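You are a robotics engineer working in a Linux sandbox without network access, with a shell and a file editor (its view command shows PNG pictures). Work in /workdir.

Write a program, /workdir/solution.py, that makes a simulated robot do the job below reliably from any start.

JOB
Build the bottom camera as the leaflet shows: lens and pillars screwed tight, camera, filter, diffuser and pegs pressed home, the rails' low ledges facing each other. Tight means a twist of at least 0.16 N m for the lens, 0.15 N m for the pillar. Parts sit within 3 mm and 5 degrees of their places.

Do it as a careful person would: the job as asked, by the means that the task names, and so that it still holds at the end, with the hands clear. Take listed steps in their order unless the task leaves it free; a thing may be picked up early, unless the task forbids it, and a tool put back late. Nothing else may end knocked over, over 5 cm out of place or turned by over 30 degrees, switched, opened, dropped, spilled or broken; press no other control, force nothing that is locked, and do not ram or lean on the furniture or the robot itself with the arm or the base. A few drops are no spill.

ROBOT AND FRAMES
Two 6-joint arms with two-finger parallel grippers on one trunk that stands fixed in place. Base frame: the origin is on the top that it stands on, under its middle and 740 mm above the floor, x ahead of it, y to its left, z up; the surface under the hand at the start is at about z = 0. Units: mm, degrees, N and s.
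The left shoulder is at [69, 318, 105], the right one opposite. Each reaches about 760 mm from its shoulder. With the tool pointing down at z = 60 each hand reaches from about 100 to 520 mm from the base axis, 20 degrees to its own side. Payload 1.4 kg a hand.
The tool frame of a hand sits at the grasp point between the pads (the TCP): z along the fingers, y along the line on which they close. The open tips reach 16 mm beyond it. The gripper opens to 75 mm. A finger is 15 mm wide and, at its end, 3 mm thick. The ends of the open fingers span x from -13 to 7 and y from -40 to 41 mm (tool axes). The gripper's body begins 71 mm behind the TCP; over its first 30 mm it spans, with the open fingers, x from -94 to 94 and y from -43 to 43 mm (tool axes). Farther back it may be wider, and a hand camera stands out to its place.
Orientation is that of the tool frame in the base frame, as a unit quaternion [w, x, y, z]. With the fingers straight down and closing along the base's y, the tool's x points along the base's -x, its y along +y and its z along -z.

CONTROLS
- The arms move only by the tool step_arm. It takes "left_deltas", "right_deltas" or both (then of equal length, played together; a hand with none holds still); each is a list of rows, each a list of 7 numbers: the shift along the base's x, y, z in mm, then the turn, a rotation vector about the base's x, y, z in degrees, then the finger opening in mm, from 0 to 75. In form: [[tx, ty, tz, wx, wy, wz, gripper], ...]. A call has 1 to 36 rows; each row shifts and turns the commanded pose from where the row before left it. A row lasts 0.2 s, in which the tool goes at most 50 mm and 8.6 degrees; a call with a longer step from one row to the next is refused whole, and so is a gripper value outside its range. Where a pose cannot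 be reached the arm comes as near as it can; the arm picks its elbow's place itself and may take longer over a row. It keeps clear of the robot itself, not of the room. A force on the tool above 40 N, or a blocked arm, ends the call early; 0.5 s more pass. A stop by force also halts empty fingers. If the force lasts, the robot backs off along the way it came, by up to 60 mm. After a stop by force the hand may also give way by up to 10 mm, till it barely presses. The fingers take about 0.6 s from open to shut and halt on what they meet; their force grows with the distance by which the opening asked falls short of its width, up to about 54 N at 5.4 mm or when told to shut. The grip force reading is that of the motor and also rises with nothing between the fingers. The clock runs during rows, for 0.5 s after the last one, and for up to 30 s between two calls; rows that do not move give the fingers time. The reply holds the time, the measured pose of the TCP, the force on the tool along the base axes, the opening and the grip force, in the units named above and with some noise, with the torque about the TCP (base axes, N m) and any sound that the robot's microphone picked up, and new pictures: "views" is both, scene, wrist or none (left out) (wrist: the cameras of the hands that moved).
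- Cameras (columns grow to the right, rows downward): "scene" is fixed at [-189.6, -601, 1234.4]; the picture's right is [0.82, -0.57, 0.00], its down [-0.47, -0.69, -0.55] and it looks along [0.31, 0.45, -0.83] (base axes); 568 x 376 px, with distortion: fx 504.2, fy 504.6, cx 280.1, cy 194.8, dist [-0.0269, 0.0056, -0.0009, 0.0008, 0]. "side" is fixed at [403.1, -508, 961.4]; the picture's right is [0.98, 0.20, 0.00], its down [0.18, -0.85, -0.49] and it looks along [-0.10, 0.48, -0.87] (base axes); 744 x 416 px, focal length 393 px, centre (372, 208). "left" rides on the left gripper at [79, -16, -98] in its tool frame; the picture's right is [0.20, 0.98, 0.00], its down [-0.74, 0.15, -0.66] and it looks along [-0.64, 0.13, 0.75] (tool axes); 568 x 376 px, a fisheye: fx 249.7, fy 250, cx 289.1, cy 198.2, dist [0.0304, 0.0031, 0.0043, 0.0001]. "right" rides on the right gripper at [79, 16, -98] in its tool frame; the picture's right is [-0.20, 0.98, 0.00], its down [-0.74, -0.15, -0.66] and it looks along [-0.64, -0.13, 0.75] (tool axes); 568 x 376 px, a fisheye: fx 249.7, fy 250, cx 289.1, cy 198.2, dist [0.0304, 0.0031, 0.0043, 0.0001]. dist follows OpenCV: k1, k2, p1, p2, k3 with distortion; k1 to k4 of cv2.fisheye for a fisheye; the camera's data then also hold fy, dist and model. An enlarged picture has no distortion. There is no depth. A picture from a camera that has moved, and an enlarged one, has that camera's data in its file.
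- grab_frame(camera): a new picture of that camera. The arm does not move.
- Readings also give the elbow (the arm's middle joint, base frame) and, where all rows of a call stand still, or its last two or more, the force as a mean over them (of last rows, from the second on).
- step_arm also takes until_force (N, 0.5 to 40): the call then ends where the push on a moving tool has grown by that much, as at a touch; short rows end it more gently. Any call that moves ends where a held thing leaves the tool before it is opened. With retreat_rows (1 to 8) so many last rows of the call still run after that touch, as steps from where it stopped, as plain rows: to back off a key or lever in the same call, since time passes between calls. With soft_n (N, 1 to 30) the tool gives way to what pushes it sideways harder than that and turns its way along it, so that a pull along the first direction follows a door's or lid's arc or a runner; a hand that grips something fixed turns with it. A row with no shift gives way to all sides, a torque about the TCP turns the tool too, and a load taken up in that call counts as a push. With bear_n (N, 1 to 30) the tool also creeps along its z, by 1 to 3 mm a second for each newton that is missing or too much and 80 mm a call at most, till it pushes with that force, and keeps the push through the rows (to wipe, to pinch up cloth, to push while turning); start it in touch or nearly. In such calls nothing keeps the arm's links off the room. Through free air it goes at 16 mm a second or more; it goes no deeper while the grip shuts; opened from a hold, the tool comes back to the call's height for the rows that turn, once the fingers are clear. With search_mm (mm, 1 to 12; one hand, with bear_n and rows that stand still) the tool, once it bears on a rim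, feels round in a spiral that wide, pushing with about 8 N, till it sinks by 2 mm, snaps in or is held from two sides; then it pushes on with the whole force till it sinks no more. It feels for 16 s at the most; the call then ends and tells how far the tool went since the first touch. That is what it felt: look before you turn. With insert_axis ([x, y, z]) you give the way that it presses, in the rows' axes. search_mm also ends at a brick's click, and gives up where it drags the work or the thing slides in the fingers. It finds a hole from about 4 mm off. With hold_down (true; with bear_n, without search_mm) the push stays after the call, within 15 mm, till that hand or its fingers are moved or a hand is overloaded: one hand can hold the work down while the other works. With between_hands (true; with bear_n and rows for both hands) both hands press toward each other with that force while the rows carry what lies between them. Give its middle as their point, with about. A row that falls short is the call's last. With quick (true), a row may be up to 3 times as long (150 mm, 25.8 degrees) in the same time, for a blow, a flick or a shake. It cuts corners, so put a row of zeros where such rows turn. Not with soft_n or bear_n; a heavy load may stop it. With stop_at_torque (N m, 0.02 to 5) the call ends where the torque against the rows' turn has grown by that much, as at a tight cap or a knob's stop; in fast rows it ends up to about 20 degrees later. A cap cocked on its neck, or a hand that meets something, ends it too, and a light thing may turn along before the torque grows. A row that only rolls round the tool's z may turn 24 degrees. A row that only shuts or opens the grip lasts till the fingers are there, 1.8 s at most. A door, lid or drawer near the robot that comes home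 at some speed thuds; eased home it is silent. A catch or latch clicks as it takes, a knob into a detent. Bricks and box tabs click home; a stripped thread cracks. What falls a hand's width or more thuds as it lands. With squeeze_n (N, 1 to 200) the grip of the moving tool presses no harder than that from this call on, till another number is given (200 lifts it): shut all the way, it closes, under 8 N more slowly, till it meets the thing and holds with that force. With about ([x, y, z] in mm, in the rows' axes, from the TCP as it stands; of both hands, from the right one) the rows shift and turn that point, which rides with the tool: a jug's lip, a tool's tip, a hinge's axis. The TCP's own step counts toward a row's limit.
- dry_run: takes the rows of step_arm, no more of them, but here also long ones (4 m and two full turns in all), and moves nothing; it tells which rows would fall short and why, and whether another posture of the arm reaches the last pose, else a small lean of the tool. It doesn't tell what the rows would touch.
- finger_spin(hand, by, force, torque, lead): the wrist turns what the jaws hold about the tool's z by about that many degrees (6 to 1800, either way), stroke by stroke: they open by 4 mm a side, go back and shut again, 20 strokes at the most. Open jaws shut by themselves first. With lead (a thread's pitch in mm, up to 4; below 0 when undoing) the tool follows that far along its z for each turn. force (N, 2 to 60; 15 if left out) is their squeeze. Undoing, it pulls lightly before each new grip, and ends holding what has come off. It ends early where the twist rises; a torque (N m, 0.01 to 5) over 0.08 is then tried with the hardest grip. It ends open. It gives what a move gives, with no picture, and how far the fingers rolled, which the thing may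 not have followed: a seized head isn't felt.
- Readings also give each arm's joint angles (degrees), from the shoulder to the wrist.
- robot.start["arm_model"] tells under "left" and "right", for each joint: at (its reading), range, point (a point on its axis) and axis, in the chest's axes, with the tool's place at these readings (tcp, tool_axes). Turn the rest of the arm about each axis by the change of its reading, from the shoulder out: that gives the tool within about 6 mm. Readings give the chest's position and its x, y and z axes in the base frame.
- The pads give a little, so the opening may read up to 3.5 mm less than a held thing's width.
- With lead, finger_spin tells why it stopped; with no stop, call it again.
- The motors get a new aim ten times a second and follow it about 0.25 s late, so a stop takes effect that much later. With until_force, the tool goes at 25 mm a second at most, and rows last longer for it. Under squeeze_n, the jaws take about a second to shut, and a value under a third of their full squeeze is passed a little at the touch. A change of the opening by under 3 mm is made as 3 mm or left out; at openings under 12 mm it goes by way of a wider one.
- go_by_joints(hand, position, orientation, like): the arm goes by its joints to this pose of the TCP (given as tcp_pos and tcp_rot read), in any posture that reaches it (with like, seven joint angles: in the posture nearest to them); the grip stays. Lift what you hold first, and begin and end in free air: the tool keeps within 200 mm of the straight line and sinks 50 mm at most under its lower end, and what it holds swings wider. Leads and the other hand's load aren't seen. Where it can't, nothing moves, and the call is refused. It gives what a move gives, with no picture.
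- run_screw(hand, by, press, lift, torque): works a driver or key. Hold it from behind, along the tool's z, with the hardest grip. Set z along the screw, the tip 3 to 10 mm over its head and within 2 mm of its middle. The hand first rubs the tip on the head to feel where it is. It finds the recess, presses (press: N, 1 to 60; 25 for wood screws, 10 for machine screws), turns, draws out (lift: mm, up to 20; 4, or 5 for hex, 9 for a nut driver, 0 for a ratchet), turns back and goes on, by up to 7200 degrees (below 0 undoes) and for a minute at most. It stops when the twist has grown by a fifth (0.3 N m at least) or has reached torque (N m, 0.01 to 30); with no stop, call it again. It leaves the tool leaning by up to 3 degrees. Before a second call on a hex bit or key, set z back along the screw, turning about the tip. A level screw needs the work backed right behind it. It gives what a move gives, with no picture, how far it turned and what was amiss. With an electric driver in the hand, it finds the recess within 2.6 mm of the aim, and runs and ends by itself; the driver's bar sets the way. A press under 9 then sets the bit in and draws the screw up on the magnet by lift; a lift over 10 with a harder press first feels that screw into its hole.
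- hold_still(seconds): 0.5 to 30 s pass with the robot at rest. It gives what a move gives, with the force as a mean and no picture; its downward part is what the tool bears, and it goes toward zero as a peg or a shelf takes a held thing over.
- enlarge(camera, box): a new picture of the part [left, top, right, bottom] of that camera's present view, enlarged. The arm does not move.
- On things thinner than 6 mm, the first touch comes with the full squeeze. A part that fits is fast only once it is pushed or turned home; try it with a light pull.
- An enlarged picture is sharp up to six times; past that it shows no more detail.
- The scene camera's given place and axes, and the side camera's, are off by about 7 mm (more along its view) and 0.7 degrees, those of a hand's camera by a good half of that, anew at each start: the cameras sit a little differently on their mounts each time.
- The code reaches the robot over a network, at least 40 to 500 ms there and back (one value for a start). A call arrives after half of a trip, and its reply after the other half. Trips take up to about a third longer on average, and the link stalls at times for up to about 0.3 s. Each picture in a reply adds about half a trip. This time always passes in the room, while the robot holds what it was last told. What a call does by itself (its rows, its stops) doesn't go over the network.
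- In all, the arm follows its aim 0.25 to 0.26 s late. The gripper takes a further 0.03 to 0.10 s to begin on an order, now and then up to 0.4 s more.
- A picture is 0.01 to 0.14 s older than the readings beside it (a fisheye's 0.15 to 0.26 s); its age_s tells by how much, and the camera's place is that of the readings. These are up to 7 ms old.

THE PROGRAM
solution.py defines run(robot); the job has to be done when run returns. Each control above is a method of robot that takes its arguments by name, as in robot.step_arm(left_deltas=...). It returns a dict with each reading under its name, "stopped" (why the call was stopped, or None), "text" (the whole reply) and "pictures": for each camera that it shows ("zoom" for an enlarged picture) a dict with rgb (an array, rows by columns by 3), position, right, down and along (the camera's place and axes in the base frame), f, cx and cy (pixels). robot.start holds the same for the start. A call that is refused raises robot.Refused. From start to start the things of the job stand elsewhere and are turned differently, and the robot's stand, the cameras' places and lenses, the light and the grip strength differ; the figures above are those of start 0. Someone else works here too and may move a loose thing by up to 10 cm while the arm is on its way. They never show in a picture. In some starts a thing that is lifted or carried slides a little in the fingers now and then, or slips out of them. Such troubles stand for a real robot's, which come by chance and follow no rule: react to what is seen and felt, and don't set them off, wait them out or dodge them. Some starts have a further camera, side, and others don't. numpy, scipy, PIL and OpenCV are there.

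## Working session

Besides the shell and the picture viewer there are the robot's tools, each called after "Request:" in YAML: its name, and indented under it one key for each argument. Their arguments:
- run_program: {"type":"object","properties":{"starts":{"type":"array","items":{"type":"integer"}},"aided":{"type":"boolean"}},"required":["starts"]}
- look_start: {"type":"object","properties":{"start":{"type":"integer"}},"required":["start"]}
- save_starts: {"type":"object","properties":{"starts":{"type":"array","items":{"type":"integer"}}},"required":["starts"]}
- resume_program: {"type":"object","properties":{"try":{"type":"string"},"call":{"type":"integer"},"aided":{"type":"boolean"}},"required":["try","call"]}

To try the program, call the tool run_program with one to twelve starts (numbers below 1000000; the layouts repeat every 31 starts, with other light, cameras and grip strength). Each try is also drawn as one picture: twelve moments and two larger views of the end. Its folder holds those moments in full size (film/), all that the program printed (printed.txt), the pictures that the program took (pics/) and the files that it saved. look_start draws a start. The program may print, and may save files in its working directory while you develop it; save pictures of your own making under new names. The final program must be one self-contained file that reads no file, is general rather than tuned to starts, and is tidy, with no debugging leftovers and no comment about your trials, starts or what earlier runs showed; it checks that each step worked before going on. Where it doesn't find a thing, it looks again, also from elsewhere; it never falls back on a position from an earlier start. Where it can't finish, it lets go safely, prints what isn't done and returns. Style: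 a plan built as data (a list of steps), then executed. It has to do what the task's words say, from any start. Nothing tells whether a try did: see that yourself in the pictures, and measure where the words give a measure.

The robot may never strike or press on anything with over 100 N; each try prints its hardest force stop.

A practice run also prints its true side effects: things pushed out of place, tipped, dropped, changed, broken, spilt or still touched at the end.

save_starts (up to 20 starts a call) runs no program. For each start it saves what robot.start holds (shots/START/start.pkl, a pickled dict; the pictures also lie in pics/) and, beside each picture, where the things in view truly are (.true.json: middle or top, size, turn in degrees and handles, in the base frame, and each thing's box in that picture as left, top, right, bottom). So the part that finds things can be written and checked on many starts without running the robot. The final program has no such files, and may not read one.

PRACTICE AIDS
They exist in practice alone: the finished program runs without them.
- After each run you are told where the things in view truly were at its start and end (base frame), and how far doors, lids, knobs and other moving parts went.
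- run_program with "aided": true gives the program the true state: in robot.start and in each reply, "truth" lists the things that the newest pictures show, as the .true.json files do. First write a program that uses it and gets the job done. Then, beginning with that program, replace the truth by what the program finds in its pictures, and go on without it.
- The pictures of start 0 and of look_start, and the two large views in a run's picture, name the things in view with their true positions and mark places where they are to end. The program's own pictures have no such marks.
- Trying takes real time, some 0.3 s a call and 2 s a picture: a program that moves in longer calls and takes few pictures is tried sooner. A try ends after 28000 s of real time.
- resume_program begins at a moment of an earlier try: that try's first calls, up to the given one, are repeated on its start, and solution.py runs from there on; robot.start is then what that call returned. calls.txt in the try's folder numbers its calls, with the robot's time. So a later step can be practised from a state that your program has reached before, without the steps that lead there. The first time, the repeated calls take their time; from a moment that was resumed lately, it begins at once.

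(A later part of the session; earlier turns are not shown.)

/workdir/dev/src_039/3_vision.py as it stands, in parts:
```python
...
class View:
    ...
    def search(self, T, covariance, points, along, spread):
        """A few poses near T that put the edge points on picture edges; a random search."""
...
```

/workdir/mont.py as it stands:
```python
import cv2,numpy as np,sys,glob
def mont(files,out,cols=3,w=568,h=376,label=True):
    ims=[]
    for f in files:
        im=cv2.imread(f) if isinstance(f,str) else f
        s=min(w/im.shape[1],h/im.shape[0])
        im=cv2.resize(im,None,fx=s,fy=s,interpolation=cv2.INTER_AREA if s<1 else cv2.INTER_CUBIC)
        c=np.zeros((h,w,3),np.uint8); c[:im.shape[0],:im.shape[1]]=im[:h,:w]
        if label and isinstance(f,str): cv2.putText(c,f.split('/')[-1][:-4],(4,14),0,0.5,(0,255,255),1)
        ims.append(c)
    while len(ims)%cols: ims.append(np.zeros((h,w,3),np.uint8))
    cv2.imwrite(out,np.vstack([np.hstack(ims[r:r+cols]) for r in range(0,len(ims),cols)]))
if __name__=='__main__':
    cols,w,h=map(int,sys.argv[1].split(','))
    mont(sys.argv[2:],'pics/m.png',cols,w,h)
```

```bash
cd /workdir; awk '/STEP 13 /,/STEP 14 /' runs/039_start0/log.txt | grep -vE "obs (diff|ring|rail|pillar|lens|filter|base|camera|peg holder)" | cut -c1-130 | awk '/obs peg/{if(last==$1)next; last=$1} {print}'; python mont.py 3,520,520 runs/039_start0/ov/{1121,1124,1127,1135,1138,1146}.jpg 2>&1 | tail -1;  ls runs/039_start0/ov | awk -F. '$1>=1114 && $1<=1146' | tr '\n' ' '
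```

```text
[1114 2705] STEP 13 peg cpu 689 MB 114
[1114 2705] ROUTE peg [('left', 3, array([354., 191.,  92.,   1.,  -0., -91.]))] 2.6
[1117 2714]      obs peg OK  q0.97 v0.9 s3 [ 0.33  0.08 -0.87  0.17  1.49 -0.03] 0.35s
[1117 2714]       miss [-5.15  4.37  7.61 -0.49 -0.75  0.14] sag [0. 0. 0. 0. 0. 0.]
[1119 2717]      obs peg OK  q0.98 v0.9 s3 [-0.68  0.2  -0.68  0.02  0.37  0.01] 0.55s
[1119 2717]       miss [ 0.9  -0.79 -8.86 -0.43  0.72 -0.05] sag [ 0.12  1.22 -0.39  0.13 -0.1   0.05]
[1121 2720]      obs peg OK  q0.98 v0.9 s0 [ 0.12  0.1   0.05 -0.01  0.06 -0.  ] 0.65s
[1121 2720]       miss [-0.63 -0.16 -2.11 -0.04 -0.02 -0.01] sag [ 0.1   1.19 -0.12 -0.08 -0.08 -0.01]
[1121 2720]       miss [-6.78  0.65 27.88 -0.04 -0.02 -0.01] sag [ 0.1   1.19 -0.12 -0.08 -0.08 -0.01]
[1123 2724]      obs peg OK  q1.00 v0.9 s2 [-0.24  0.39  0.86 -0.07  0.13 -0.  ] 0.76s
[1123 2724]       miss [ 1.22  0.14 -1.68  0.17 -0.19  0.14] sag [ 0.13  1.17  0.   -0.33 -0.17  0.08]
[1126 2728]      obs peg OK  q0.88 v0.6 s1 [-0.11  0.27  0.19 -0.18  0.53 -0.  ] 0.45s
[1128 2734]      obs plate OK  q0.68 v0.3 s5 [ 0.14 -1.6  -0.9  -0.22  0.23 -0.25] 0.08s
[1129 2734]      obs peg OK  q0.88 v0.6 s0 [ 0.32 -0.02 -0.13  0.02 -0.25 -0.03] 0.07s
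[1129 2734]      obs plate OK  q0.78 v0.1 s1 [-0.2   0.36  0.26 -0.1   0.   -0.09] 0.07s
[1129 2734]       miss [-0.16  1.07  6.78  0.57  0.74 -0.19] sag [0. 0. 0. 0. 0. 0.]
[1131 2738]      obs peg OK  q0.87 v0.6 s0 [ 0.17  0.06 -0.08  0.11 -0.   -0.01] 0.08s
[1131 2738]      obs plate OK  q0.76 v0.1 s8 [-0.51  1.19 -0.47 -0.23  0.26  0.07] 0.72s
[1131 2738]       miss [ 1.48 -1.79 -5.14  0.06  0.36  0.13] sag [ 0.07  0.44  0.33 -0.6  -0.01  0.13]
[1133 2741]      obs peg OK  q0.86 v0.6 s0 [ 0.12 -0.03 -0.06 -0.01 -0.11 -0.01] 0.07s
[1133 2741]      obs plate OK  q0.78 v0.1 s3 [ 0.6   0.19  0.4  -0.06 -0.29 -0.02] 0.72s
[1133 2741]       miss [-0.94  0.35 -0.71  0.02  0.26 -0.11] sag [ 0.08  0.47  0.31 -0.53 -0.02  0.12]
[1135 2744]      obs peg OK  q0.85 v0.6 s0 [ 0.12 -0.01 -0.01 -0.   -0.11 -0.01] 0.07s
[1135 2744]      obs plate OK  q0.80 v0.1 s1 [ 0.32 -0.16  0.01 -0.07 -0.22 -0.05] 0.65s
[1135 2744]       miss [ 0.15  0.05 -1.13  0.07  0.28 -0.21] sag [ 0.09  0.58  0.29 -0.53  0.02  0.03]
[1135 2744]    REL hover [ 0.16  0.21 12.86 -0.08  0.27 -0.21] peg [347, 193, 139] yaw -107 tilt 3 z [105, 172]
[1138 2749]      obs peg OK  q0.95 v0.5 s0 [ 0.44 -0.18  0.02 -0.25 -0.59 -0.01] 0.65s
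[1138 2749]      obs plate OK  q0.76 v0.1 s2 [ 0.16  0.62  0.09 -0.04 -0.02  0.17] 0.24s
[1138 2749]    REL down [ 0.44  0.4   5.81  0.08 -0.79  0.11] peg [347, 194, 132] yaw -107 tilt 4 z [98, 166]
[1139 2752]    PUSH 10 [ 2.2 -0.6  8.9] [352.69 191.8  141.73] []
[1140 2754]    PUSH 16 [-0.2 -0.6  8.3] [351.33 191.94 140.84] []
[1141 2756]    TEXT step_arm heard: snap
[1141 2756]    PUSH 22 [ 1.2 -1.7 15.8] [351.71 192.12 136.44] ['snap']
[1146 2763]      obs peg OK  q0.96 v0.8 s1 [ 1.01  0.13 -1.13 -0.69 -0.67 -0.  ] 0.36s
[1146 2763]      obs plate OK  q0.95 v0.1 s0 [ 0.19  0.01 -0.01 -0.09  0.01 -0.06] 0.71s
[1146 2763]    REL END [-0.07  0.54 -1.    0.28 -0.82 60.  ] peg [347, 194, 125] yaw -107 tilt 3 z [91, 159]
[1146 2763] CHECKPOINT c14
[1146 2763] STEP 14 rail cpu 701 MB 114
AttributeError: 'NoneType' object has no attribute 'shape'
1114.jpg 1117.jpg 1119.jpg 1121.jpg 1123.jpg 1126.jpg 1128.jpg 1129.jpg 1131.jpg 1133.jpg 1135.jpg 1138.jpg 1146.jpg 
```

```bash
cd /workdir; python mont.py 3,620,620 runs/039_start0/ov/{1117,1123,1126,1135,1138,1146}.jpg; cat dev/src/3_vision.py | sed -n 60,238p
```

```text
        J = adjoint(inv(part.pose)) @ (part.jacobian() - camera.jacobian())
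        return inv(camera.pose) @ part.pose, J, J @ self.covariance @ J.T

    def update(self, J, information, pull, noise):
        """Takes in the likelihood exp(pull.d - d.information.d / 2), blurred by noise, of d = J x."""
        blur = inv(np.eye(6) + information @ noise)
        information, pull, cross = blur @ information, blur @ pull, self.covariance @ J.T
        gain = cross @ inv(np.eye(6) + information @ J @ cross)
        self.covariance -= gain @ information @ cross.T
        self.covariance = (self.covariance + self.covariance.T) / 2
        change = gain @ pull
        for unknown in self.unknowns:
            unknown.nudge(change[unknown.index])


@dataclass
class Fit:
    """A shape's pose in a camera, as its edges in one picture tell it."""
    pose: np.ndarray
    points: np.ndarray  # the shape's edge points that are in view
    hits: np.ndarray    # from 0 to 1: how well each of them lies on an edge in the picture
    share: float        # what share of all its edge points they are
    information: np.ndarray
    pull: np.ndarray
    surprise: float     # squared distance from the expected pose, in standard deviations

    @property
    def quality(self):
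        return self.hits.mean()

    def evidence(self, rival, detail):
        """What the edge points that two fits don't share say for this one and against its rival."""
        apart = norm(self.points[:, None] - rival.points, axis=2) > detail
        return (self.hits[apart.all(1)] - 0.45).sum() - (rival.hits[apart.all(0)] - 0.45).sum()


def contrast(gradient, colour_weight):
    grey = gradient.mean(-1, keepdims=True)
    return np.sqrt(grey[..., 0] ** 2 + colour_weight * ((gradient - grey) ** 2).sum(-1))


class View:
    """One picture of a hand's camera, whole (fisheye) or enlarged (pinhole)."""

    def __init__(self, picture):
        self.rgb, self.maps = picture["rgb"], {}
        self.size = np.array(self.rgb.shape[1::-1])
        self.focal = np.array([picture["f"], picture.get("fy", picture["f"])])
        self.centre = np.array([picture["cx"], picture["cy"]])
        self.fisheye = list(picture["dist"]) if picture.get("model") == "fisheye" else None
        self.read_pose = from_axes(*(picture[key] for key in ("position", "right", "down", "along")))
        self.image = cv2.GaussianBlur(np.sqrt(self.rgb.astype(np.float32) * 160 + 400), (0, 0), 0.8)

    def pixels(self, points):
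        if self.fisheye is None:
            return points[..., :2] / np.maximum(points[..., 2:], 1e-3) * self.focal + self.centre
        angle = np.arctan2(norm(points[..., :2], axis=-1), points[..., 2])
        bent = angle * np.polyval([*self.fisheye[::-1], 1], angle ** 2)
        return unit(points[..., :2]) * bent[..., None] * self.focal + self.centre

    def rays(self, uv):
        """The inverse of pixels()."""
        flat, angles = (uv - self.centre) / self.focal, np.linspace(0, 1.5, 60)
        if self.fisheye is None:
            return unit(np.c_[flat, np.ones(len(flat))])
        angle = np.interp(norm(flat, axis=-1), angles * np.polyval([*self.fisheye[::-1], 1], angles ** 2), angles)
        return np.concatenate([unit(flat) * np.sin(angle)[..., None], np.cos(angle)[..., None]], -1)

    def shows(self, points, border=4):
        uv = self.pixels(points)
        return (unit(points)[..., 2] > 0.45) & ((uv > border) & (uv < self.size - 1 - border)).all(-1)

    def project_edges(self, T, points, along):
        """Pixels and pixel normals of edge points."""
        uv = self.pixels(apply(T, points))
        tangent = unit(self.pixels(apply(T, points + 0.1 * along)) - uv)
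        return uv, tangent[..., ::-1] * (1, -1)

    def edge_jacobian(self, T, points, uv, normals):
        moved = self.pixels(apply(T @ motion(0.01 * np.eye(6)), points))
        return ((moved - uv) * normals).sum(-1).T / 0.01

    def edges_across(self, uv, normals, reach):
        """Offsets and strengths of the three clearest picture edges along each normal."""
        steps = np.arange(-reach - 2, reach + 3)
        lines = uv[:, None] + steps[:, None] * normals[:, None]
        sideways = normals[:, None, ::-1] * (1, -1)
        profile = sum(cv2.remap(self.image, (lines + k * sideways).astype(np.float32), None,
                                cv2.INTER_LINEAR, borderMode=cv2.BORDER_REPLICATE) for k in (-2, 0, 2))
        slope = contrast((profile[:, 2:] - profile[:, :-2]) / 6, 4)
        before, here, after = slope[:, :-2], slope[:, 1:-1], slope[:, 2:]
        strength = np.where((here >= before) & (here > after) & (here > 1.2), here, 0)
        offset = steps[2:-2] + (before - after) / np.minimum(before - 2 * here + after, -1e-6) / 2
        best = np.argsort(-strength, axis=1)[:, :3]
        return (np.take_along_axis(np.where(strength > 0, offset, 1e3), best, 1),
                np.take_along_axis(strength, best, 1))

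    def stripes(self, T, radius, z0, z1):
        """How clearly a cylinder at T shows lines along it, between two heights."""
        points = radius * unit(inv(T)[:3, 3] * (1, 1, 0)) + np.outer(np.linspace(z0, z1, 9), EZ)
        reach = int(radius / 2 * self.focal[0] / norm(T[:3, 3])) + 1
        return np.log1p(self.edges_across(*self.project_edges(T, points, EZ), reach)[1][:, 2].mean())

    def edge_maps(self, scale):
        """Blurred maps of the edges of eight directions, in a picture scaled down."""
        if scale in self.maps:
            return self.maps[scale]
        image = cv2.resize(self.image, None, fx=scale, fy=scale, interpolation=cv2.INTER_AREA)
        dx, dy = cv2.Sobel(image, -1, 1, 0) / 8, cv2.Sobel(image, -1, 0, 1) / 8
        slopes = [contrast(dx * np.cos(a) + dy * np.sin(a), 25) for a in np.arange(8) * np.pi / 8]
        maps = np.array([np.clip((slopes[k] - slopes[k - 4] - 1) / 6, 0, 1) for k in range(8)], np.float32)
        maps = np.array([cv2.GaussianBlur(m, (0, 0), 1.2) for m in maps])
        maps[:, [0, -1]] = maps[:, :, [0, -1]] = 0
        self.maps[scale] = maps
        return maps

    def search(self, T, covariance, points, along, spread):
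        """A few poses near T that put the edge points on picture edges; a random search."""
        scale = 2 ** min(0, round(2 * np.log2(max(5 / spread, 0.7 * norm(T[:3, 3]) / self.focal[0]))) / 2)
        maps, root = self.edge_maps(scale), np.linalg.cholesky(covariance)
        pick = RANDOM.permutation(len(points))[:70]
        best = np.zeros((1, 6))
        for count, width in ((1200, 1.2), (700, 0.4), (400, 0.15)):
            tried = best[RANDOM.integers(len(best), size=count)] + width * RANDOM.normal(size=(count, 6))
            tried[:len(best)] = best
            uv, normals = self.project_edges(T @ motion(tried @ root.T), points[pick], along[pick])
            direction = np.round(np.arctan2(normals[..., 1], normals[..., 0]) * 8 / np.pi).astype(int) % 8
            u, v = ((uv + 0.5) * scale).astype(int).clip(0, np.array(maps.shape[:0:-1]) - 1).transpose(2, 0, 1)
            score = maps[direction, v, u].mean(1) - 0.001 * (tried ** 2).sum(1)
            best = tried[np.argsort(-score)[:20]]
        return list(T @ motion(best[[0, 2, 8]] @ root.T)), 2.5 / scale

    def fit(self, shape, expected, covariance, hidden):
        """Fits a shape near an expected pose; hidden() masks points that other things cover."""
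        def visible(T):
            points, along = shape.edges(inv(T)[:3, 3], self.focal[0])
            shown = self.shows(apply(T, points))
            shown[shown] = ~hidden(apply(T, points[shown]))
            return points[shown], along[shown], shown.mean()

        def refine(T, reach):
            for reach in np.ceil([reach + tolerance, reach / 2 + tolerance, 2 + tolerance]).astype(int):
                points, along, share = visible(T)
                if len(points) < 12:
                    return None
                uv, normals = self.project_edges(T, points, along)
                offsets, strengths = self.edges_across(uv, normals, reach)
                J, so_far = self.edge_jacobian(T, points, uv, normals), twist(inv(expected) @ T)
                d, rows = np.zeros(6), np.arange(len(points))
                for width in np.geomspace(reach, max(reach / 4, tolerance), 5):
                    misses = (offsets - (J @ d)[:, None]) / width
                    weights = np.minimum(strengths / 6, 1) / (1 + misses ** 2) ** 2
                    chosen = weights.argmax(1)
                    weight, offset = weights[rows, chosen] / width ** 2, offsets[rows, chosen]
                    information, pull = J.T @ (J * weight[:, None]), J.T @ (weight * offset)
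                    d = np.linalg.solve(information + prior, pull - prior @ so_far)
                T = T @ motion(d)
            on_edge = np.abs(offsets - (J @ d)[:, None]) < tolerance
            hits = (on_edge * np.minimum(strengths / 3, 1)).max(1)
            return Fit(T, apply(T, points), hits, share, information, pull + information @ so_far,
                       (so_far + d) @ prior @ (so_far + d))

        points, along, _ = visible(expected)
        if len(points) < 12:
            return None
        covariance = covariance + 0.01 * np.eye(6)
        prior = inv(covariance)
        tolerance = 0.6 + 0.12 * self.focal[0] / norm(expected[:3, 3])
        J = self.edge_jacobian(expected, points, *self.project_edges(expected, points, along))
        spread = np.sqrt(((J @ covariance) * J).sum(1).mean())
        fits = [refine(expected, min(2.5 * spread, 10))]
        for _ in range((1 if self.fisheye else 3) if spread > 2.5 else 0):
            starts, reach = self.search(expected, covariance, points, along, spread)
            fits += [refine(T, reach) for T in starts]
            if any(fit and fit.quality > 0.58 for fit in fits):
                break
        return max(filter(None, fits), key=lambda fit: fit.quality - 0.002 * fit.surprise, default=None)
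```

View /workdir/pics/m.png

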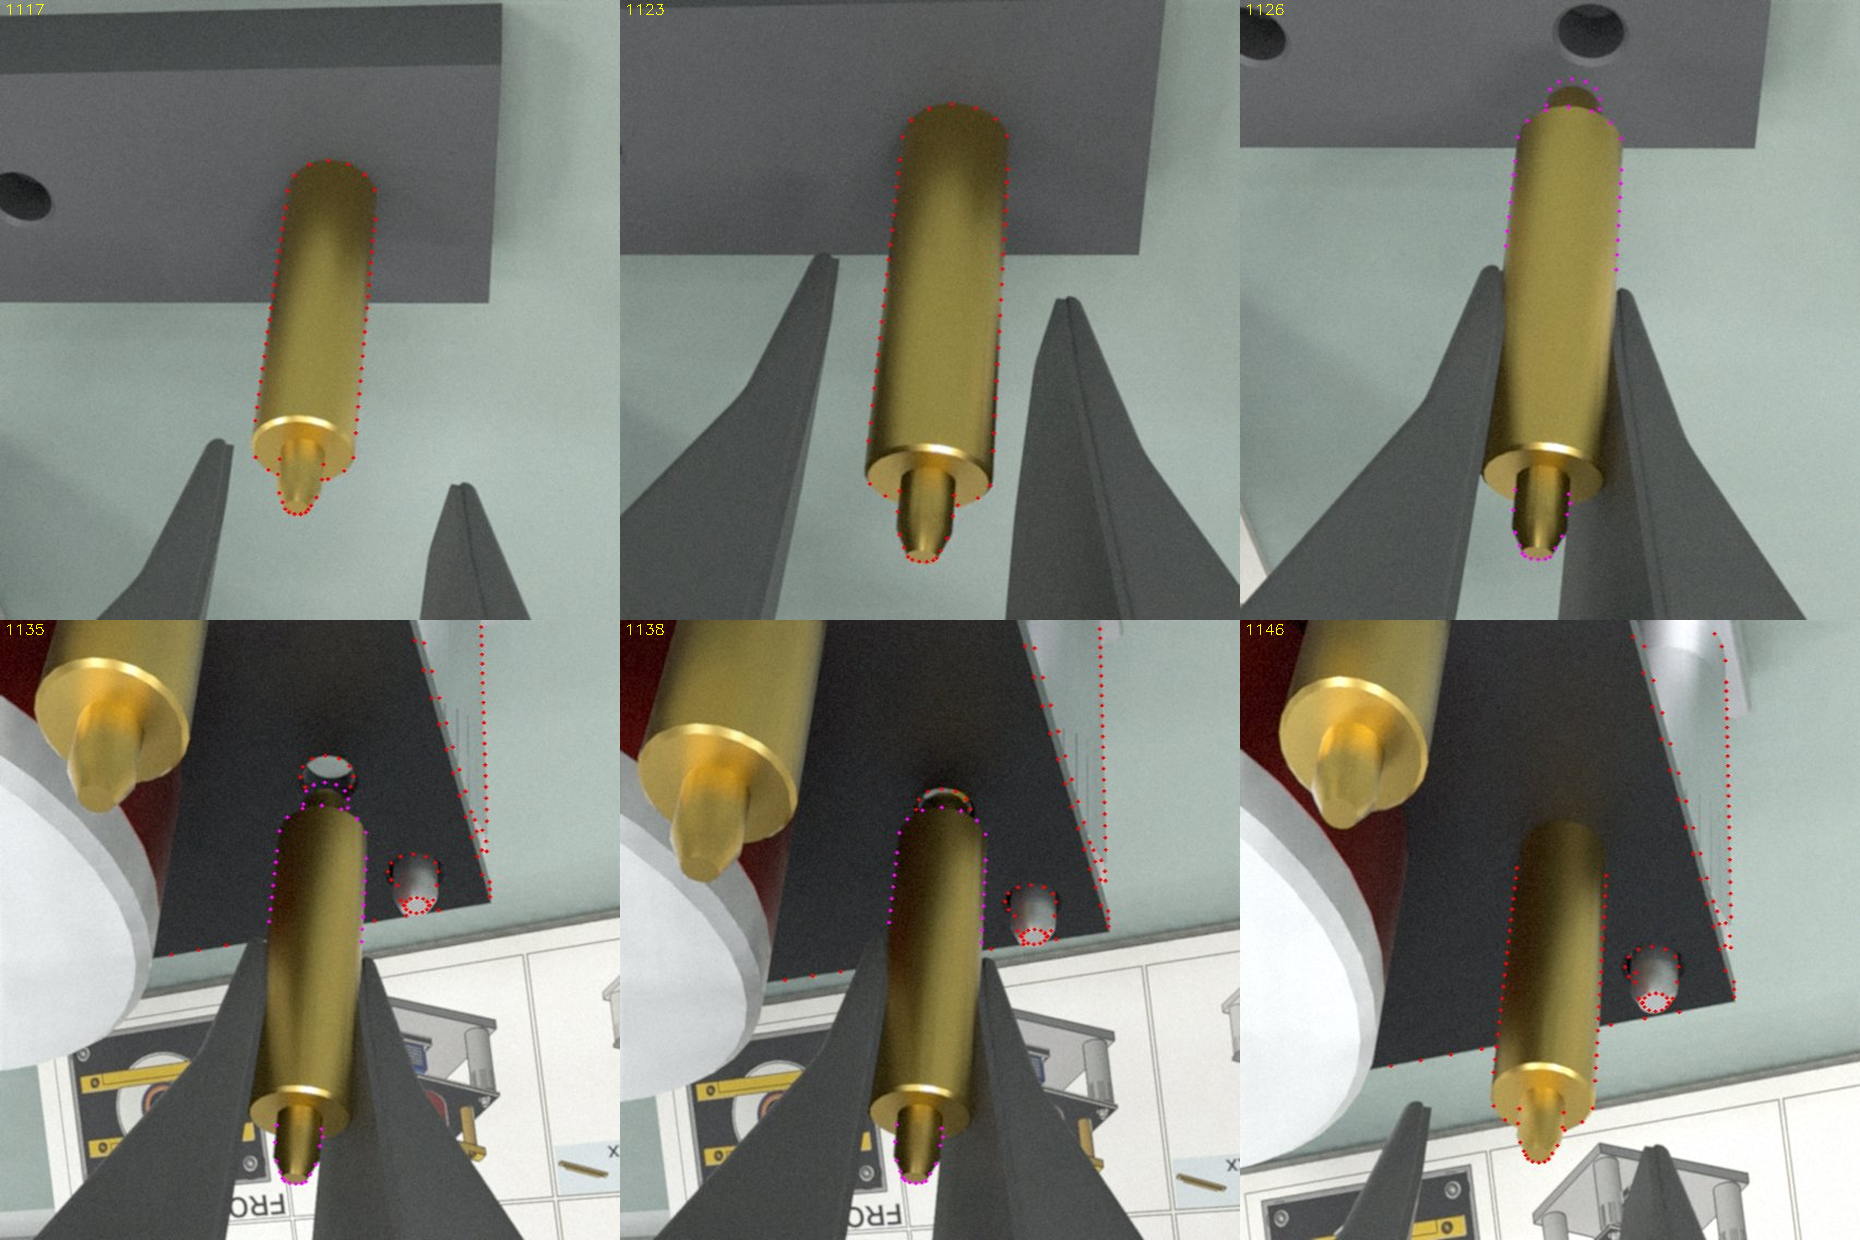

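```bash
cd /workdir; for s in 4 8; do echo == $s; grep -E "STEP|TROUBLE|ROUTE|TEXT|RENEW|CONFIRM" runs/039_start$s/log.txt | grep -vE "heard: (snap|pop)$" | awk '/STEP/{buf=""} {buf=buf "\n" $0} END{print buf}' | cut -c1-230 | head -30; done
```

```text
== 4

[983 2371] STEP 13 peg cpu 632 MB 118
[983 2371] ROUTE peg [('right', 3, array([ 404., -238.,   92.,    0.,    0., -101.]))] 2.2
[996 2397]    TEXT step_arm heard: thud | stopped in row 7 (right hand): the held thing left the tool; the commanded pose is now the measured one
[996 2397] TROUBLE the arm was stopped: stopped in row 7 (right hand): the held thing left the tool; the commanded pose is now the measured one
[1010 2418]    CONFIRM peg [482.9  -17.61   7.  ] 0.87 [0.46 0.95] -23.4
[1010 2418] ROUTE peg [('left', 10, array([190., 111.,   0.,   0.,   0., 137.])), ('right', 1, array([ 404., -238.,   93.,    0.,    0., -101.]))] 14.6
[1064 2530]    TEXT step_arm heard: thud
[1068 2533] TROUBLE the peg is not where it was
[1085 2571]    CONFIRM peg [ 414.21 -170.98   12.63] 0.74 [0.79 0.68] 8.0
[1087 2578]    CONFIRM peg [ 414.21 -170.98   12.63] 0.74 [0.84 0.72] 16.2
[1087 2578] TROUBLE no way to bring the peg to its place
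[1095 2608] TROUBLE no way to bring the peg to its place
[1103 2639] TROUBLE no way to bring the peg to its place
[1111 2664] TROUBLE no way to bring the peg to its place
[1119 2694] TROUBLE no way to bring the peg to its place
== 8

[696 1988] STEP 6 pillar cpu 558 MB 115
[696 1988] TROUBLE no way to bring the pillar to its place
[709 2032] TROUBLE no way to bring the pillar to its place
[717 2060] TROUBLE no way to bring the pillar to its place
[725 2092] TROUBLE no way to bring the pillar to its place
[733 2121] TROUBLE no way to bring the pillar to its place
[741 2151] TROUBLE no way to bring the pillar to its place
```

```bash
cd /workdir; grep -E "STEP|TROUBLE|ROUTE|TEXT|RENEW|CONFIRM|STOCK|BENCH" runs/039_start8/log.txt | grep -vE "heard: (snap|pop)$" | cut -c1-250 | sed -n '14,36p'; awk '/STEP 13/,0' runs/039_start4/log.txt | grep -E "^\[(10[3-6][0-9]) " | grep -vE "obs (diff|ring|rail|pillar|lens|filter|base|camera|peg holder|plate)" | cut -c1-150 | tail -32
```

```text
[107 473]    CONFIRM pillar [565.98 250.7   13.  ] 0.47 [0.84 0.54] 16.1
[107 473] BENCH [ 758.14 -156.17    0.      0.      0.      0.59] leaflet [-246.53    7.87    0.      0.      0.     -3.91]
[107 473] STOCK base 7; plate 9; peg holder [449. 128.   7.]; peg 53; peg 7; peg 6; peg 7; ring light 8; diffuser 9; rail 7 y0; rail 5 y-1; camera 3; filter 7; lens 3; pillar 4; pillar 3; pillar 7; pillar 6
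[107 473] STEP 0 camera cpu 272 MB 150
[107 473] ROUTE camera [('right', 3, array([ 302., -155.,   14.,   -0.,    0.,   88.]))] 5.1
[140 543] STEP 1 lens cpu 287 MB 115
[140 543] ROUTE lens [('left', 17, array([253., 308.,  17.,  76.,  65., -76.])), ('right', 23, array([ 117., -112.,    0.,   -0.,   -0., -114.])), ('right', 0, array([ 301., -155.,   55.,    0.,    0.,   87.]))] 13.8
[256 868] STEP 2 filter cpu 343 MB 115
[256 868] ROUTE filter [('right', 1, array([ 301., -154.,   95.,   -1.,    0.,   42.]))] 2.2
[288 930] STEP 3 pillar cpu 357 MB 115
[288 930] ROUTE pillar [('left', 13, array([ 170.,  -79.,    0.,   -0.,   -0., -119.])), ('right', 0, array([250., -81.,  14.,  -0.,   0.,  88.]))] 8.1
[293 948] TROUBLE the pillar is not where it was
[310 982]    CONFIRM pillar [356.27 418.45  13.  ] 0.79 [0.69 0.66] 15.6
[310 982] ROUTE pillar [('left', 11, array([ 181.,   37.,    0.,   -0.,   -0., -106.])), ('right', 0, array([250., -81.,  14.,  -0.,   0.,  88.]))] 8.0
[328 1023] TROUBLE no free path
[345 1070] ROUTE pillar [('right', 1, array([249., -80.,  14.,  -0.,   0.,  88.]))] 1.0
[440 1316] STEP 4 pillar cpu 444 MB 115
[440 1316] ROUTE pillar [('left', 17, array([118., 101.,  13.,  14.,  89., -14.])), ('right', 13, array([154.,  85.,   0.,   0.,   0., -60.])), ('right', 1, array([358., -85.,  14.,  -0.,   0.,  88.]))] 15.0
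[570 1646] STEP 5 pillar cpu 498 MB 115
[570 1646] ROUTE pillar [('left', 19, array([136.,  75.,  13.,  70.,  69., -70.])), ('right', 12, array([  96., -100.,    0.,    0.,    0.,  -61.])), ('right', 1, array([ 352., -228.,   14.,   -0.,    0.,   88.]))] 17.1
[696 1988] STEP 6 pillar cpu 558 MB 115
[696 1988] TROUBLE no way to bring the pillar to its place
[709 2032] TROUBLE no way to bring the pillar to its place
[1033 2473]      obs peg OK  q0.94 v1.0 s1 [-0.16  0.49 -0.82  0.13  0.31 -0.01] 0.27s
[1037 2486]      obs peg OK  q0.91 v1.0 s10 [-2.86 -0.85 -1.94 -0.07 -0.07  0.09] 0.31s
[1037 2486]       miss [ 1.11 -1.27 13.37 -0.28 -0.09  0.12] sag [0. 0. 0. 0. 0. 0.]
[1039 2489]      obs peg OK  q0.91 v1.0 s0 [ 2.68  0.23  0.17  0.03 -0.03 -0.01] 0.80s
[1039 2489]       miss [-1.75 -2.22 -6.75 -0.56  0.21 -0.18] sag [ 0.14  0.32  0.65 -0.4  -0.1  -0.04]
[1041 2492]      obs peg OK  q0.94 v1.0 s1 [ 0.05 -0.11  0.11 -0.34  0.14 -0.01] 0.72s
[1041 2492]       miss [ 0.44 -2.36 -2.   -0.53 -0.1  -0.13] sag [ 0.16  0.51  0.59 -0.23  0.05 -0.05]
[1041 2492]       miss [-0.32 -5.65 28.71 -0.53 -0.1  -0.13] sag [ 0.16  0.51  0.59 -0.23  0.05 -0.05]
[1043 2495]      obs peg OK  q0.93 v1.0 s1 [ 0.39  0.11 -0.07  0.15 -0.02 -0.  ] 0.61s
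[1043 2495]       miss [ 0.62 -0.61 -0.67 -0.18  0.16  0.01] sag [ 0.24  0.66  0.41 -0.13 -0.06  0.01]
[1046 2499]      obs peg OK  q0.86 v0.6 s1 [ 0.05  0.58  0.31  0.54  0.3  -0.05] 0.40s
[1049 2505]      obs peg OK  q0.85 v0.6 s0 [-0.05  0.08  0.08  0.11 -0.13 -0.01] 0.06s
[1049 2505]       miss [-0.96 -3.55  8.87 -0.16  0.53 -0.24] sag [0. 0. 0. 0. 0. 0.]
[1051 2508]      obs peg OK  q0.86 v0.6 s0 [-0.07  0.01  0.09  0.   -0.06 -0.  ] 0.07s
[1051 2508]       miss [-1.06 -1.75 -3.71 -0.36  0.55  0.18] sag [-0.09  0.33  0.19 -0.02  0.12  0.2 ]
[1053 2511]      obs peg OK  q0.88 v0.6 s0 [-0.14 -0.02  0.14 -0.02 -0.06 -0.  ] 0.07s
[1053 2511]       miss [ 0.22 -0.21 -0.83  0.22  0.02 -0.3 ] sag [-0.04  0.4   0.16 -0.07  0.02  0.11]
[1053 2511]    REL hover [ 0.22 -0.21 13.17  0.21 -0.06 -0.3 ] peg [402, -230, 139] yaw -78 tilt 0 z [105, 172]
[1056 2516]      obs peg OK  q0.97 v0.5 s1 [-0.86 -0.11  0.   -0.13  0.81 -0.01] 0.62s
[1056 2516]    REL down [-0.99 -0.03  6.5  -0.18  0.37 -0.07] peg [401, -230, 133] yaw -78 tilt 0 z [99, 166]
[1057 2519]    PUSH 10 [ 1.4  0.5 13.8] [ 401.96 -238.71  145.79] []
[1058 2520]    PUSH 16 [ 0.2 -0.5 16.3] [ 401.96 -238.61  145.38] []
[1059 2522]    PUSH 22 [-1.6 -0.9 19.4] [ 401.93 -238.19  144.57] []
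[1060 2523]    PUSH 27 [ 1.5 -0.9 24.1] [ 400.19 -238.35  142.81] []
[1061 2524]    PUSH 31 [-0.4  0.4 22.8] [ 401.4  -240.11  143.66] []
[1062 2526]    PUSH 34 [-0.4  0.5 25.2] [ 400.15 -238.32  141.49] []
[1064 2530]    TEXT step_arm heard: thud
[1067 2533]      obs peg BAD q0.27 v0.8 s12 [ 1.66  4.64  5.94 -0.18 -1.86 -0.01] 1.39s
[1068 2533]      obs peg BAD q0.26 v0.9 s10 [ 2.04  3.54  5.11 -1.23 -2.09  0.  ] 1.40s
[1068 2533] TROUBLE the peg is not where it was
```

```bash
cd /workdir; ls runs/039_start4/ov | awk -F. '$1>=1040 && $1<=1090' | tr '\n' ' '; ls runs/039_start8/ov | awk -F. '$1>=696' | head -5 | tr '\n' ' '; python mont.py 3,520,520 $(ls runs/039_start4/ov/* | awk -F/ '$4+0>=1055 && $4+0<=1087' | sed -n '1p;2p;3p;$p') $(ls runs/039_start8/ov/* | awk -F/ '$4+0>=696' | head -2)
```

```text
1041.jpg 1043.jpg 1046.jpg 1048.jpg 1049.jpg 1051.jpg 1053.jpg 1056.jpg 1067.jpg 1068.jpg 1076.jpg 1079.jpg 1082.jpg 1085.jpg 1087.jpg 0696.jpg 0705.jpg 0708.jpg 0713.jpg 0716.jpg 
```

View /workdir/pics/m.png

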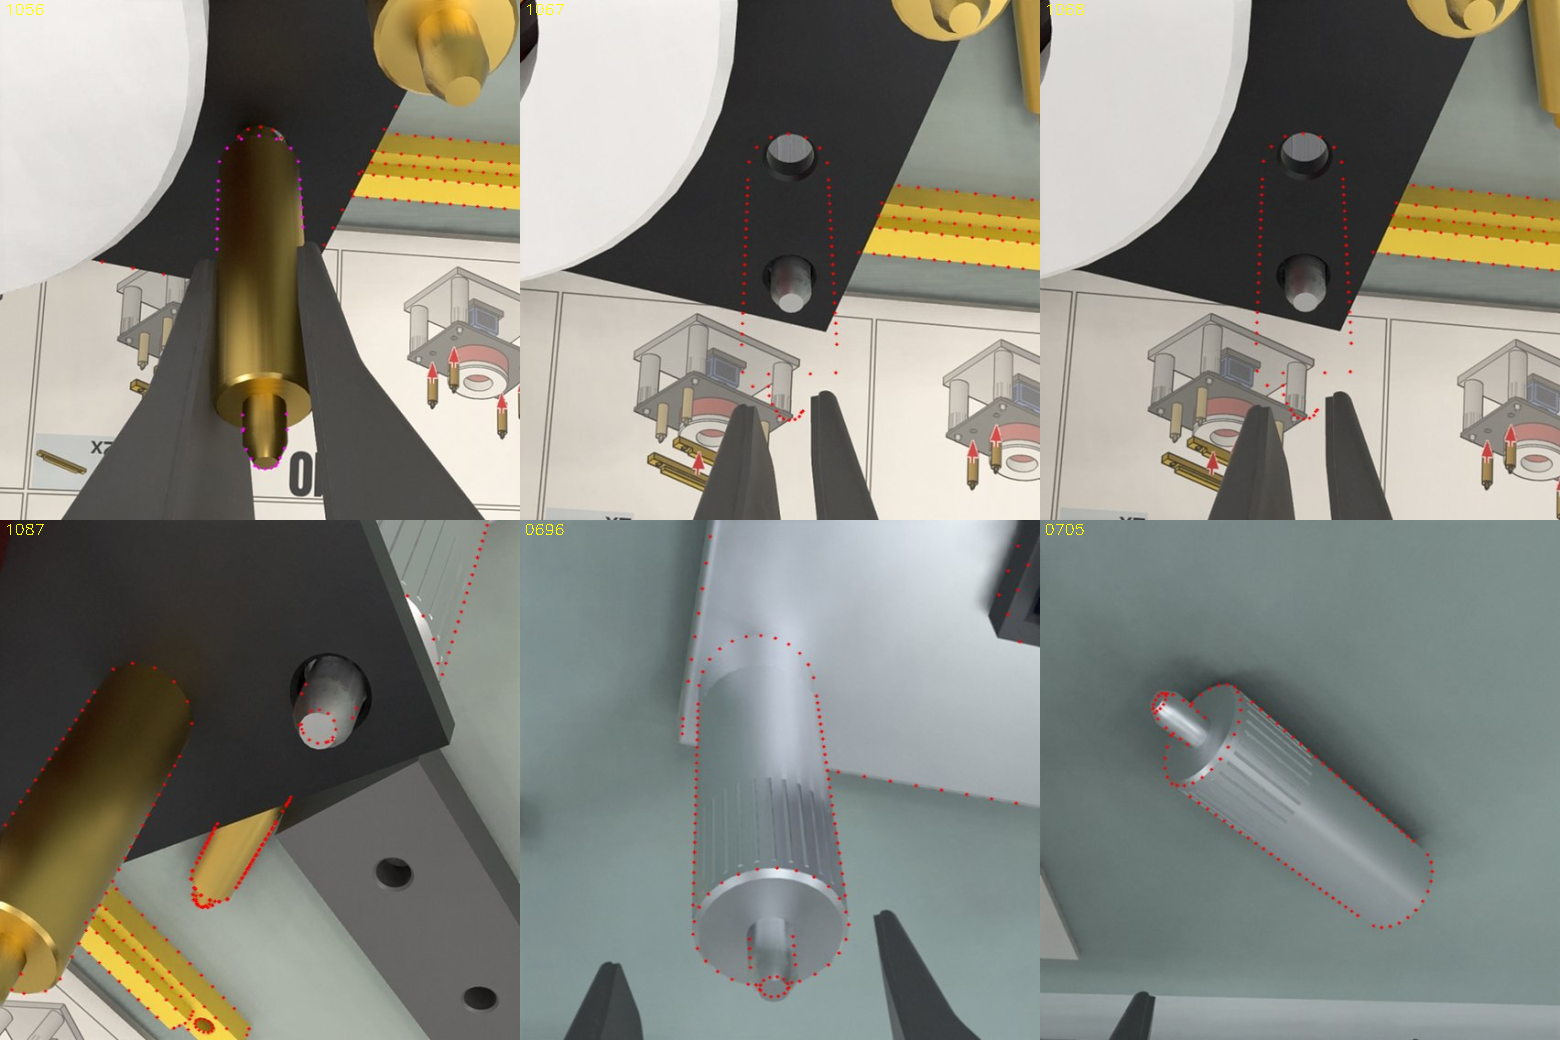

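```bash
cd /workdir; python - <<'E'
import glob,re,collections
for f in sorted(glob.glob('runs/03[3-9]*/log.txt')):
    kind=None; out=collections.defaultdict(list); last=None
    for l in open(f):
        m=re.search(r'STEP \d+ (\w+)',l)
        if m: kind=m[1]
        m=re.search(r'PUSH (\d+) \[(.*?)\] \[.*?\] (\[.*\])',l)
        if m and ('snap' in m[3] or m[1]=='34'): out[kind].append(f"{m[1]}/{float(m[2].split()[2]):.0f}"+('' if 'snap' in m[3] else 'X'))
    if out: print(f[5:-8],*[f"{k[:3]}: {' '.join(v)};" for k,v in out.items()])
E
awk '/STEP 3 /,/STEP 4 /' runs/039_start8/log.txt | grep -E "^\[(32[0-9]|33[0-9]|34[0-5]) " | grep -vE "obs (diff|ring|rail|lens|filter|base|camera|peg|plate)" | cut -c1-150 | tail -12; cat dev/t2.py | head -30; cat dev/t13.py
```

```text
035_start1 cam: 27/19; fil: 27/20; dif: 27/21; peg: 27/16 16/9 16/14 22/12;
035_start11 cam: 27/21; len: 34/24X; fil: 22/17; dif: 27/19; peg: 16/12 16/10 22/14 22/11;
035_start2 cam: 27/20; fil: 10/14; dif: 22/21;
035_start3 cam: 16/17; fil: 22/21;
035_start5 cam: 16/19; fil: 16/18; dif: 27/21; peg: 10/13 22/14 16/10 16/11;
035_start7 cam: 22/17; fil: 22/17; dif: 16/11; peg: 22/14 22/16 16/12 16/13;
035_start9 cam: 27/19; fil: 16/19;
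039_start0 cam: 22/20; fil: 22/20; dif: 22/17; peg: 22/14 22/14 16/13 22/16;
039_start10 cam: 31/22; fil: 27/20; dif: 16/12; peg: 22/14 22/14 27/15 22/12;
039_start12 cam: 16/17; fil: 27/18; dif: 27/21; peg: 22/14 22/15 16/10 16/11;
039_start13 cam: 22/16 34/25X 34/24X 34/26X 34/30X 34/24X 34/26X 34/26X 34/24X 34/26X 34/25X 34/24X 34/25X;
039_start14 cam: 22/19; fil: 22/19 34/26X 34/26X 34/26X 34/24X 34/25X 34/26X 34/26X 34/25X 34/25X 34/24X 34/25X 34/25X 34/30X;
039_start15 cam: 27/23; fil: 27/20; dif: 16/12; peg: 22/13 22/13 22/13 22/14;
039_start33 cam: 22/19; fil: 16/18;
039_start34 cam: 22/20; fil: 27/18;
039_start37 cam: 22/14; fil: 22/19; dif: 16/14; peg: 22/16 10/9 22/11 22/14;
039_start4 cam: 16/19; fil: 22/17; dif: 27/17; peg: 22/12 22/11 22/13 34/25X;
039_start40 cam: 27/20; fil: 27/19;
039_start8 cam: 22/18; fil: 22/20;
[320 1003]      obs pillar OK  q0.70 v0.8 s2 [ 0.82 -0.68 -1.55 -0.91  0.21 -0.91] 0.82s
[322 1010]      obs pillar OK  q0.75 v0.8 s0 [ 0.17 -0.28 -0.06 -0.15 -0.17 -0.  ] 0.10s
[322 1010]       miss [-0.78  3.43 17.19  0.54  0.08 -0.11] sag [0. 0. 0. 0. 0. 0.]
[324 1015]      obs pillar OK  q0.76 v0.8 s0 [ 0.06 -0.25 -0.02 -0.1   0.05  0.01] 0.09s
[324 1015]       miss [ 0.16  1.64  1.12 -0.02  0.31  0.16] sag [-0.23 -0.44 -0.17  0.72  0.16  0.07]
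[328 1023]      obs pillar OK  q0.77 v1.0 s2 [-0.42  0.95  1.14 -0.05 -0.04 -0.  ] 0.57s
[328 1023] TROUBLE no free path
[341 1064]      obs pillar OK  q0.62 v1.0 s2 [ 0.26 -0.18  0.74 -0.5  -0.27  0.01] 0.76s
[344 1070]      obs pillar OK  q0.65 v1.0 s2 [ 0.66  0.24 -1.16 -0.16 -0.12  0.01] 0.90s
[345 1070] ROUTE pillar [('right', 1, array([249., -80.,  14.,  -0.,   0.,  88.]))] 1.0
from sv import *
import time
class FR:
    Refused=KeyError
    def p(s,*a): pass
def world(s):
    d=pickle.load(open(f'/workdir/shots/{s}/start.pkl','rb')); R=FR(); R.start=d; cell=Cell(R); T=alltruth(s); B=cell.bench; B.find_top(Scan(cell))
    for t in T:
        K=KINDS[t['name']]; P=truepose(t)
        cell.add(K,P,resting(1,1))
    B.leaflet=B.pose@pose((-200,0,0)); cell.wary=False; B.bare=B.is_on(B.GRID)
    return cell
if __name__=='__main__':
  for s in map(int,sys.argv[1:]):
    cell=world(s); done=[]; out=[]; t0=time.process_time()
    for step in PLAN:
        sup=part(cell,step.on.name); c=[p for p in cell.parts if p.kind is step.kind and p not in done]
        if not c: continue
        p=min(c,key=lambda part: min(hold_costs(arm, part.kind, part.kind.grasps, part.pose, cell.obstacles(arm, [part], alone=True)).min() for arm in cell.arms))
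        done.append(p)
        try: legs=route(cell,p,sup.pose@step.place,step.leeway); o='%d:%.0f'%(len(legs),route.cost)
        except Trouble: 
            ob={a:cell.obstacles(a,[p],alone=True) for a in cell.arms}
            o='FAIL(%s%s)'%tuple('+-'[not any(np.isfinite(hold_costs(a,p.kind,p.kind.grasps,T,ob[a],k)[[bool(m) or g.mounts for g in p.kind.grasps]]).any() for a in cell.arms for k in K)] for T,m,K in ((p.pose,1,p.kind.skews),(sup.pose@step.place,0,step.leeway)))
        p.reset(step.place,resting(1,1),sup)
        if step.thread: o+='a%d/%d'%max([(w,7.5*len(a)-7.5,180-lean(g.tool)) for h in cell.arms for g in p.kind.grasps if lean(g.tool)>115 for w,a in arcs(cell,h,p,g)],default=(0,0,0))[1:]
        out.append(step.kind.name[:3]+o)
    print(s,round(time.process_time()-t0),*out,flush=True)
from t2 import *
for s in map(int,sys.argv[1:]):
    cell=world(s); done=[]; out=[]; t0=time.process_time()
    for step in PLAN[:14]:
        sup=part(cell,step.on.name); c=[p for p in cell.parts if p.kind is step.kind and p not in done]
        p=c[0] if c else cell.add(PEG,p0,resting(1,1))
        if step.kind is PEG:
            p0=p.pose if c else p0
            for k in range(3):
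                for _ in range(100):
                    T=pose((p0[:3,3]+RANDOM.normal(size=3)*70)*(1,1,0))@turned(EZ,RANDOM.uniform(0,360))@lying(7)
                    if depth_in_others(cell,PEG,T,p)<-12: break
                p.reset(T,resting(1,1))
                try: legs=route(cell,p,sup.pose@step.place); o='%d:%.0f/%d'%(len(legs),route.cost,180-lean(legs[-1][1].tool))
                except Trouble:
                    ob={a:cell.obstacles(a,[p],alone=True) for a in cell.arms}
                    o='FAIL(%s%s)'%tuple('+-'[not any(np.isfinite(hold_costs(a,p.kind,p.kind.grasps[11:],T,ob[a],k)).any() for a in cell.arms for k in K)] for T,m,K in ((p.pose,1,p.kind.skews),(sup.pose@step.place,0,step.leeway)))
                out.append(o+(str(T[:2,3].round())+'%d'%depth_in_others(cell,PEG,T,p) if 'FAIL' in o else ''))
            out.append('|')
        done.append(p); p.reset(step.place,resting(1,1),sup)
    print(s,round(time.process_time()-t0),*out,flush=True)
```

```bash
cd /workdir; awk '/STEP 2 /,0' runs/039_start14/log.txt | grep -E "REL|PUSH|TEXT|TROUBLE|ROUTE" | cut -c1-150 | head -44; grep -E "^(28[4-9]|29[0-9]) " runs/039_start14/texts.txt | grep -v enlarge | head -0; grep -B8 -A12 "PUSH 34" runs/035_start11/log.txt | grep -v obs | cut -c1-170 | head -24
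```

```text
[331 1026] ROUTE filter [('right', 5, array([371., -68.,  95.,   1.,  -1.,  -2.]))] 4.7
[353 1081]    REL hover [ 0.68 -0.28 13.1   0.03 -0.1   0.41] filter [372, -58, 113] yaw -113 tilt 3 z [106, 120]
[356 1088]    REL down [-0.37 -0.47  1.    0.52  2.45 -0.19] filter [371, -58, 103] yaw -114 tilt 1 z [96, 109]
[357 1093]    PUSH 10 [-2.  -0.2 11.8] [364.68 -71.5  111.05] []
[358 1095]    PUSH 16 [-3.4 -0.3 15.9] [363.74 -72.36 109.74] []
[359 1098]    TEXT step_arm heard: snap
[359 1098]    PUSH 22 [ 0.8  2.2 19.2] [361.03 -73.74 106.05] ['snap']
[360 1101]    TEXT step_arm heard: pop
[368 1119]    PUSH 10 [1.3 2.1 7.5] [363.56 -71.99 121.42] []
[369 1122]    PUSH 16 [-0.1 -0.8 13.8] [361.42 -71.59 119.56] []
[370 1124]    PUSH 22 [ 0.3  1.8 19.1] [360.71 -74.14 116.88] []
[371 1126]    PUSH 27 [-0.3  1.  19. ] [360.11 -74.51 114.29] []
[372 1128]    PUSH 31 [ 2.3  2.4 23.3] [359.61 -74.54 112.24] []
[373 1130]    PUSH 34 [ 1.   2.2 26.3] [359.61 -74.46 111.55] []
[375 1138] TROUBLE the filter doesn't snap home
[396 1180]    PUSH 10 [-1.6 -1.8  5.9] [366.86 -68.97 111.28] []
[397 1182]    PUSH 16 [-3.3 -3.5 10.8] [366.98 -68.86 110.12] []
[398 1184]    PUSH 22 [-0.2 -1.7 16.2] [366.97 -68.57 109.92] []
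[399 1186]    PUSH 27 [ 1.6 -0.7 20.5] [366.87 -68.38 109.03] []
[400 1188]    PUSH 31 [ 0.3 -1.7 23.9] [365.81 -68.89 107.08] []
[401 1189]    PUSH 34 [ 0.6 -0.1 25.6] [366.5  -71.49 106.55] []
[414 1217]    PUSH 10 [ 3.3  1.6 10.1] [367.43 -68.41 121.72] []
[415 1218]    PUSH 16 [-2.4 -3.8  6. ] [366.39 -68.4  121.03] []
[416 1221]    PUSH 22 [-1.9 -3.  15.5] [366.72 -67.69 119.48] []
[417 1223]    PUSH 27 [-1.  -2.  18.2] [368.02 -69.6  119.21] []
[418 1224]    PUSH 31 [ 2.6  0.  24.4] [365.62 -68.79 117.36] []
[419 1226]    PUSH 34 [ 1.   1.5 25.6] [366.81 -70.69 117.01] []
[421 1232] TROUBLE the filter doesn't snap home
[442 1273]    PUSH 10 [1.9 3.9 8.9] [364.3  -69.75 110.74] []
[443 1274]    PUSH 16 [-1.   0.9  9.4] [363.99 -70.37 109.87] []
[444 1277]    PUSH 22 [-0.1  0.6 14.8] [362.39 -70.7  108.85] []
[445 1279]    PUSH 27 [-0.9  0.2 19.6] [362.07 -71.04 107.8 ] []
[446 1281]    PUSH 31 [-1.   0.7 22.9] [360.75 -71.91 104.01] []
[447 1282]    PUSH 34 [-1.3  1.4 24.2] [360.85 -71.87 101.37] []
[456 1303]    PUSH 10 [-2.5 -1.8  5.2] [364.03 -68.84 121.83] []
[457 1305]    PUSH 16 [0.2 0.7 9.9] [364.02 -68.95 121.54] []
[458 1307]    PUSH 22 [ 0.9  1.3 16.2] [363.5  -70.08 120.49] []
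[459 1309]    PUSH 27 [ 0.5  0.4 20.4] [362.2  -70.32 119.13] []
[460 1311]    PUSH 31 [-0.2  0.1 23. ] [361.09 -71.26 116.99] []
[461 1312]    PUSH 34 [ 0.6  1.  25.3] [361.08 -71.35 113.58] []
[463 1319] TROUBLE the filter doesn't snap home
[484 1360]    PUSH 10 [2.1 0.5 9.5] [370.61 -72.84 111.39] []
[485 1362]    PUSH 16 [-3.5 -1.8  9.5] [369.29 -73.35 110.41] []
[486 1364]    PUSH 22 [-1.6  0.2 15.9] [370.93 -75.15 109.55] []
[354 1049]       miss [-0.32 -0.11  0.57  0.02  0.02  0.73] sag [ 0.01  0.24  0.    0.23 -0.24 -0.1 ]
[356 1054]    PUSH 10 [3.6 0.8 9.6] [ 401.32 -207.17  119.4 ] []
[357 1055]    PUSH 16 [-2.2 -0.4 12.5] [ 399.39 -207.11  117.65] []
[358 1057]    PUSH 22 [-3.2 -0.5 16.9] [ 399.69 -207.05  116.99] []
[359 1058]    PUSH 27 [ 2.1 -0.5 23.8] [ 398.73 -207.29  115.58] []
[360 1060]    PUSH 31 [-1.5  0.7 21.8] [ 402.28 -208.97  115.96] []
[361 1061]    PUSH 34 [-0.9 -0.8 23.5] [ 400.73 -207.39  113.78] []
[363 1066] TROUBLE what carries the lens has come loose
[374 1083]       miss [-1.17 -1.85  8.49 -0.66  0.48  1.32] sag [0. 0. 0. 0. 0. 0.]
[376 1087]       miss [ 0.11 -0.42 -1.32  0.19  0.3   0.49] sag [-0.17  0.19 -0.   -0.11 -0.05 -0.31]
```

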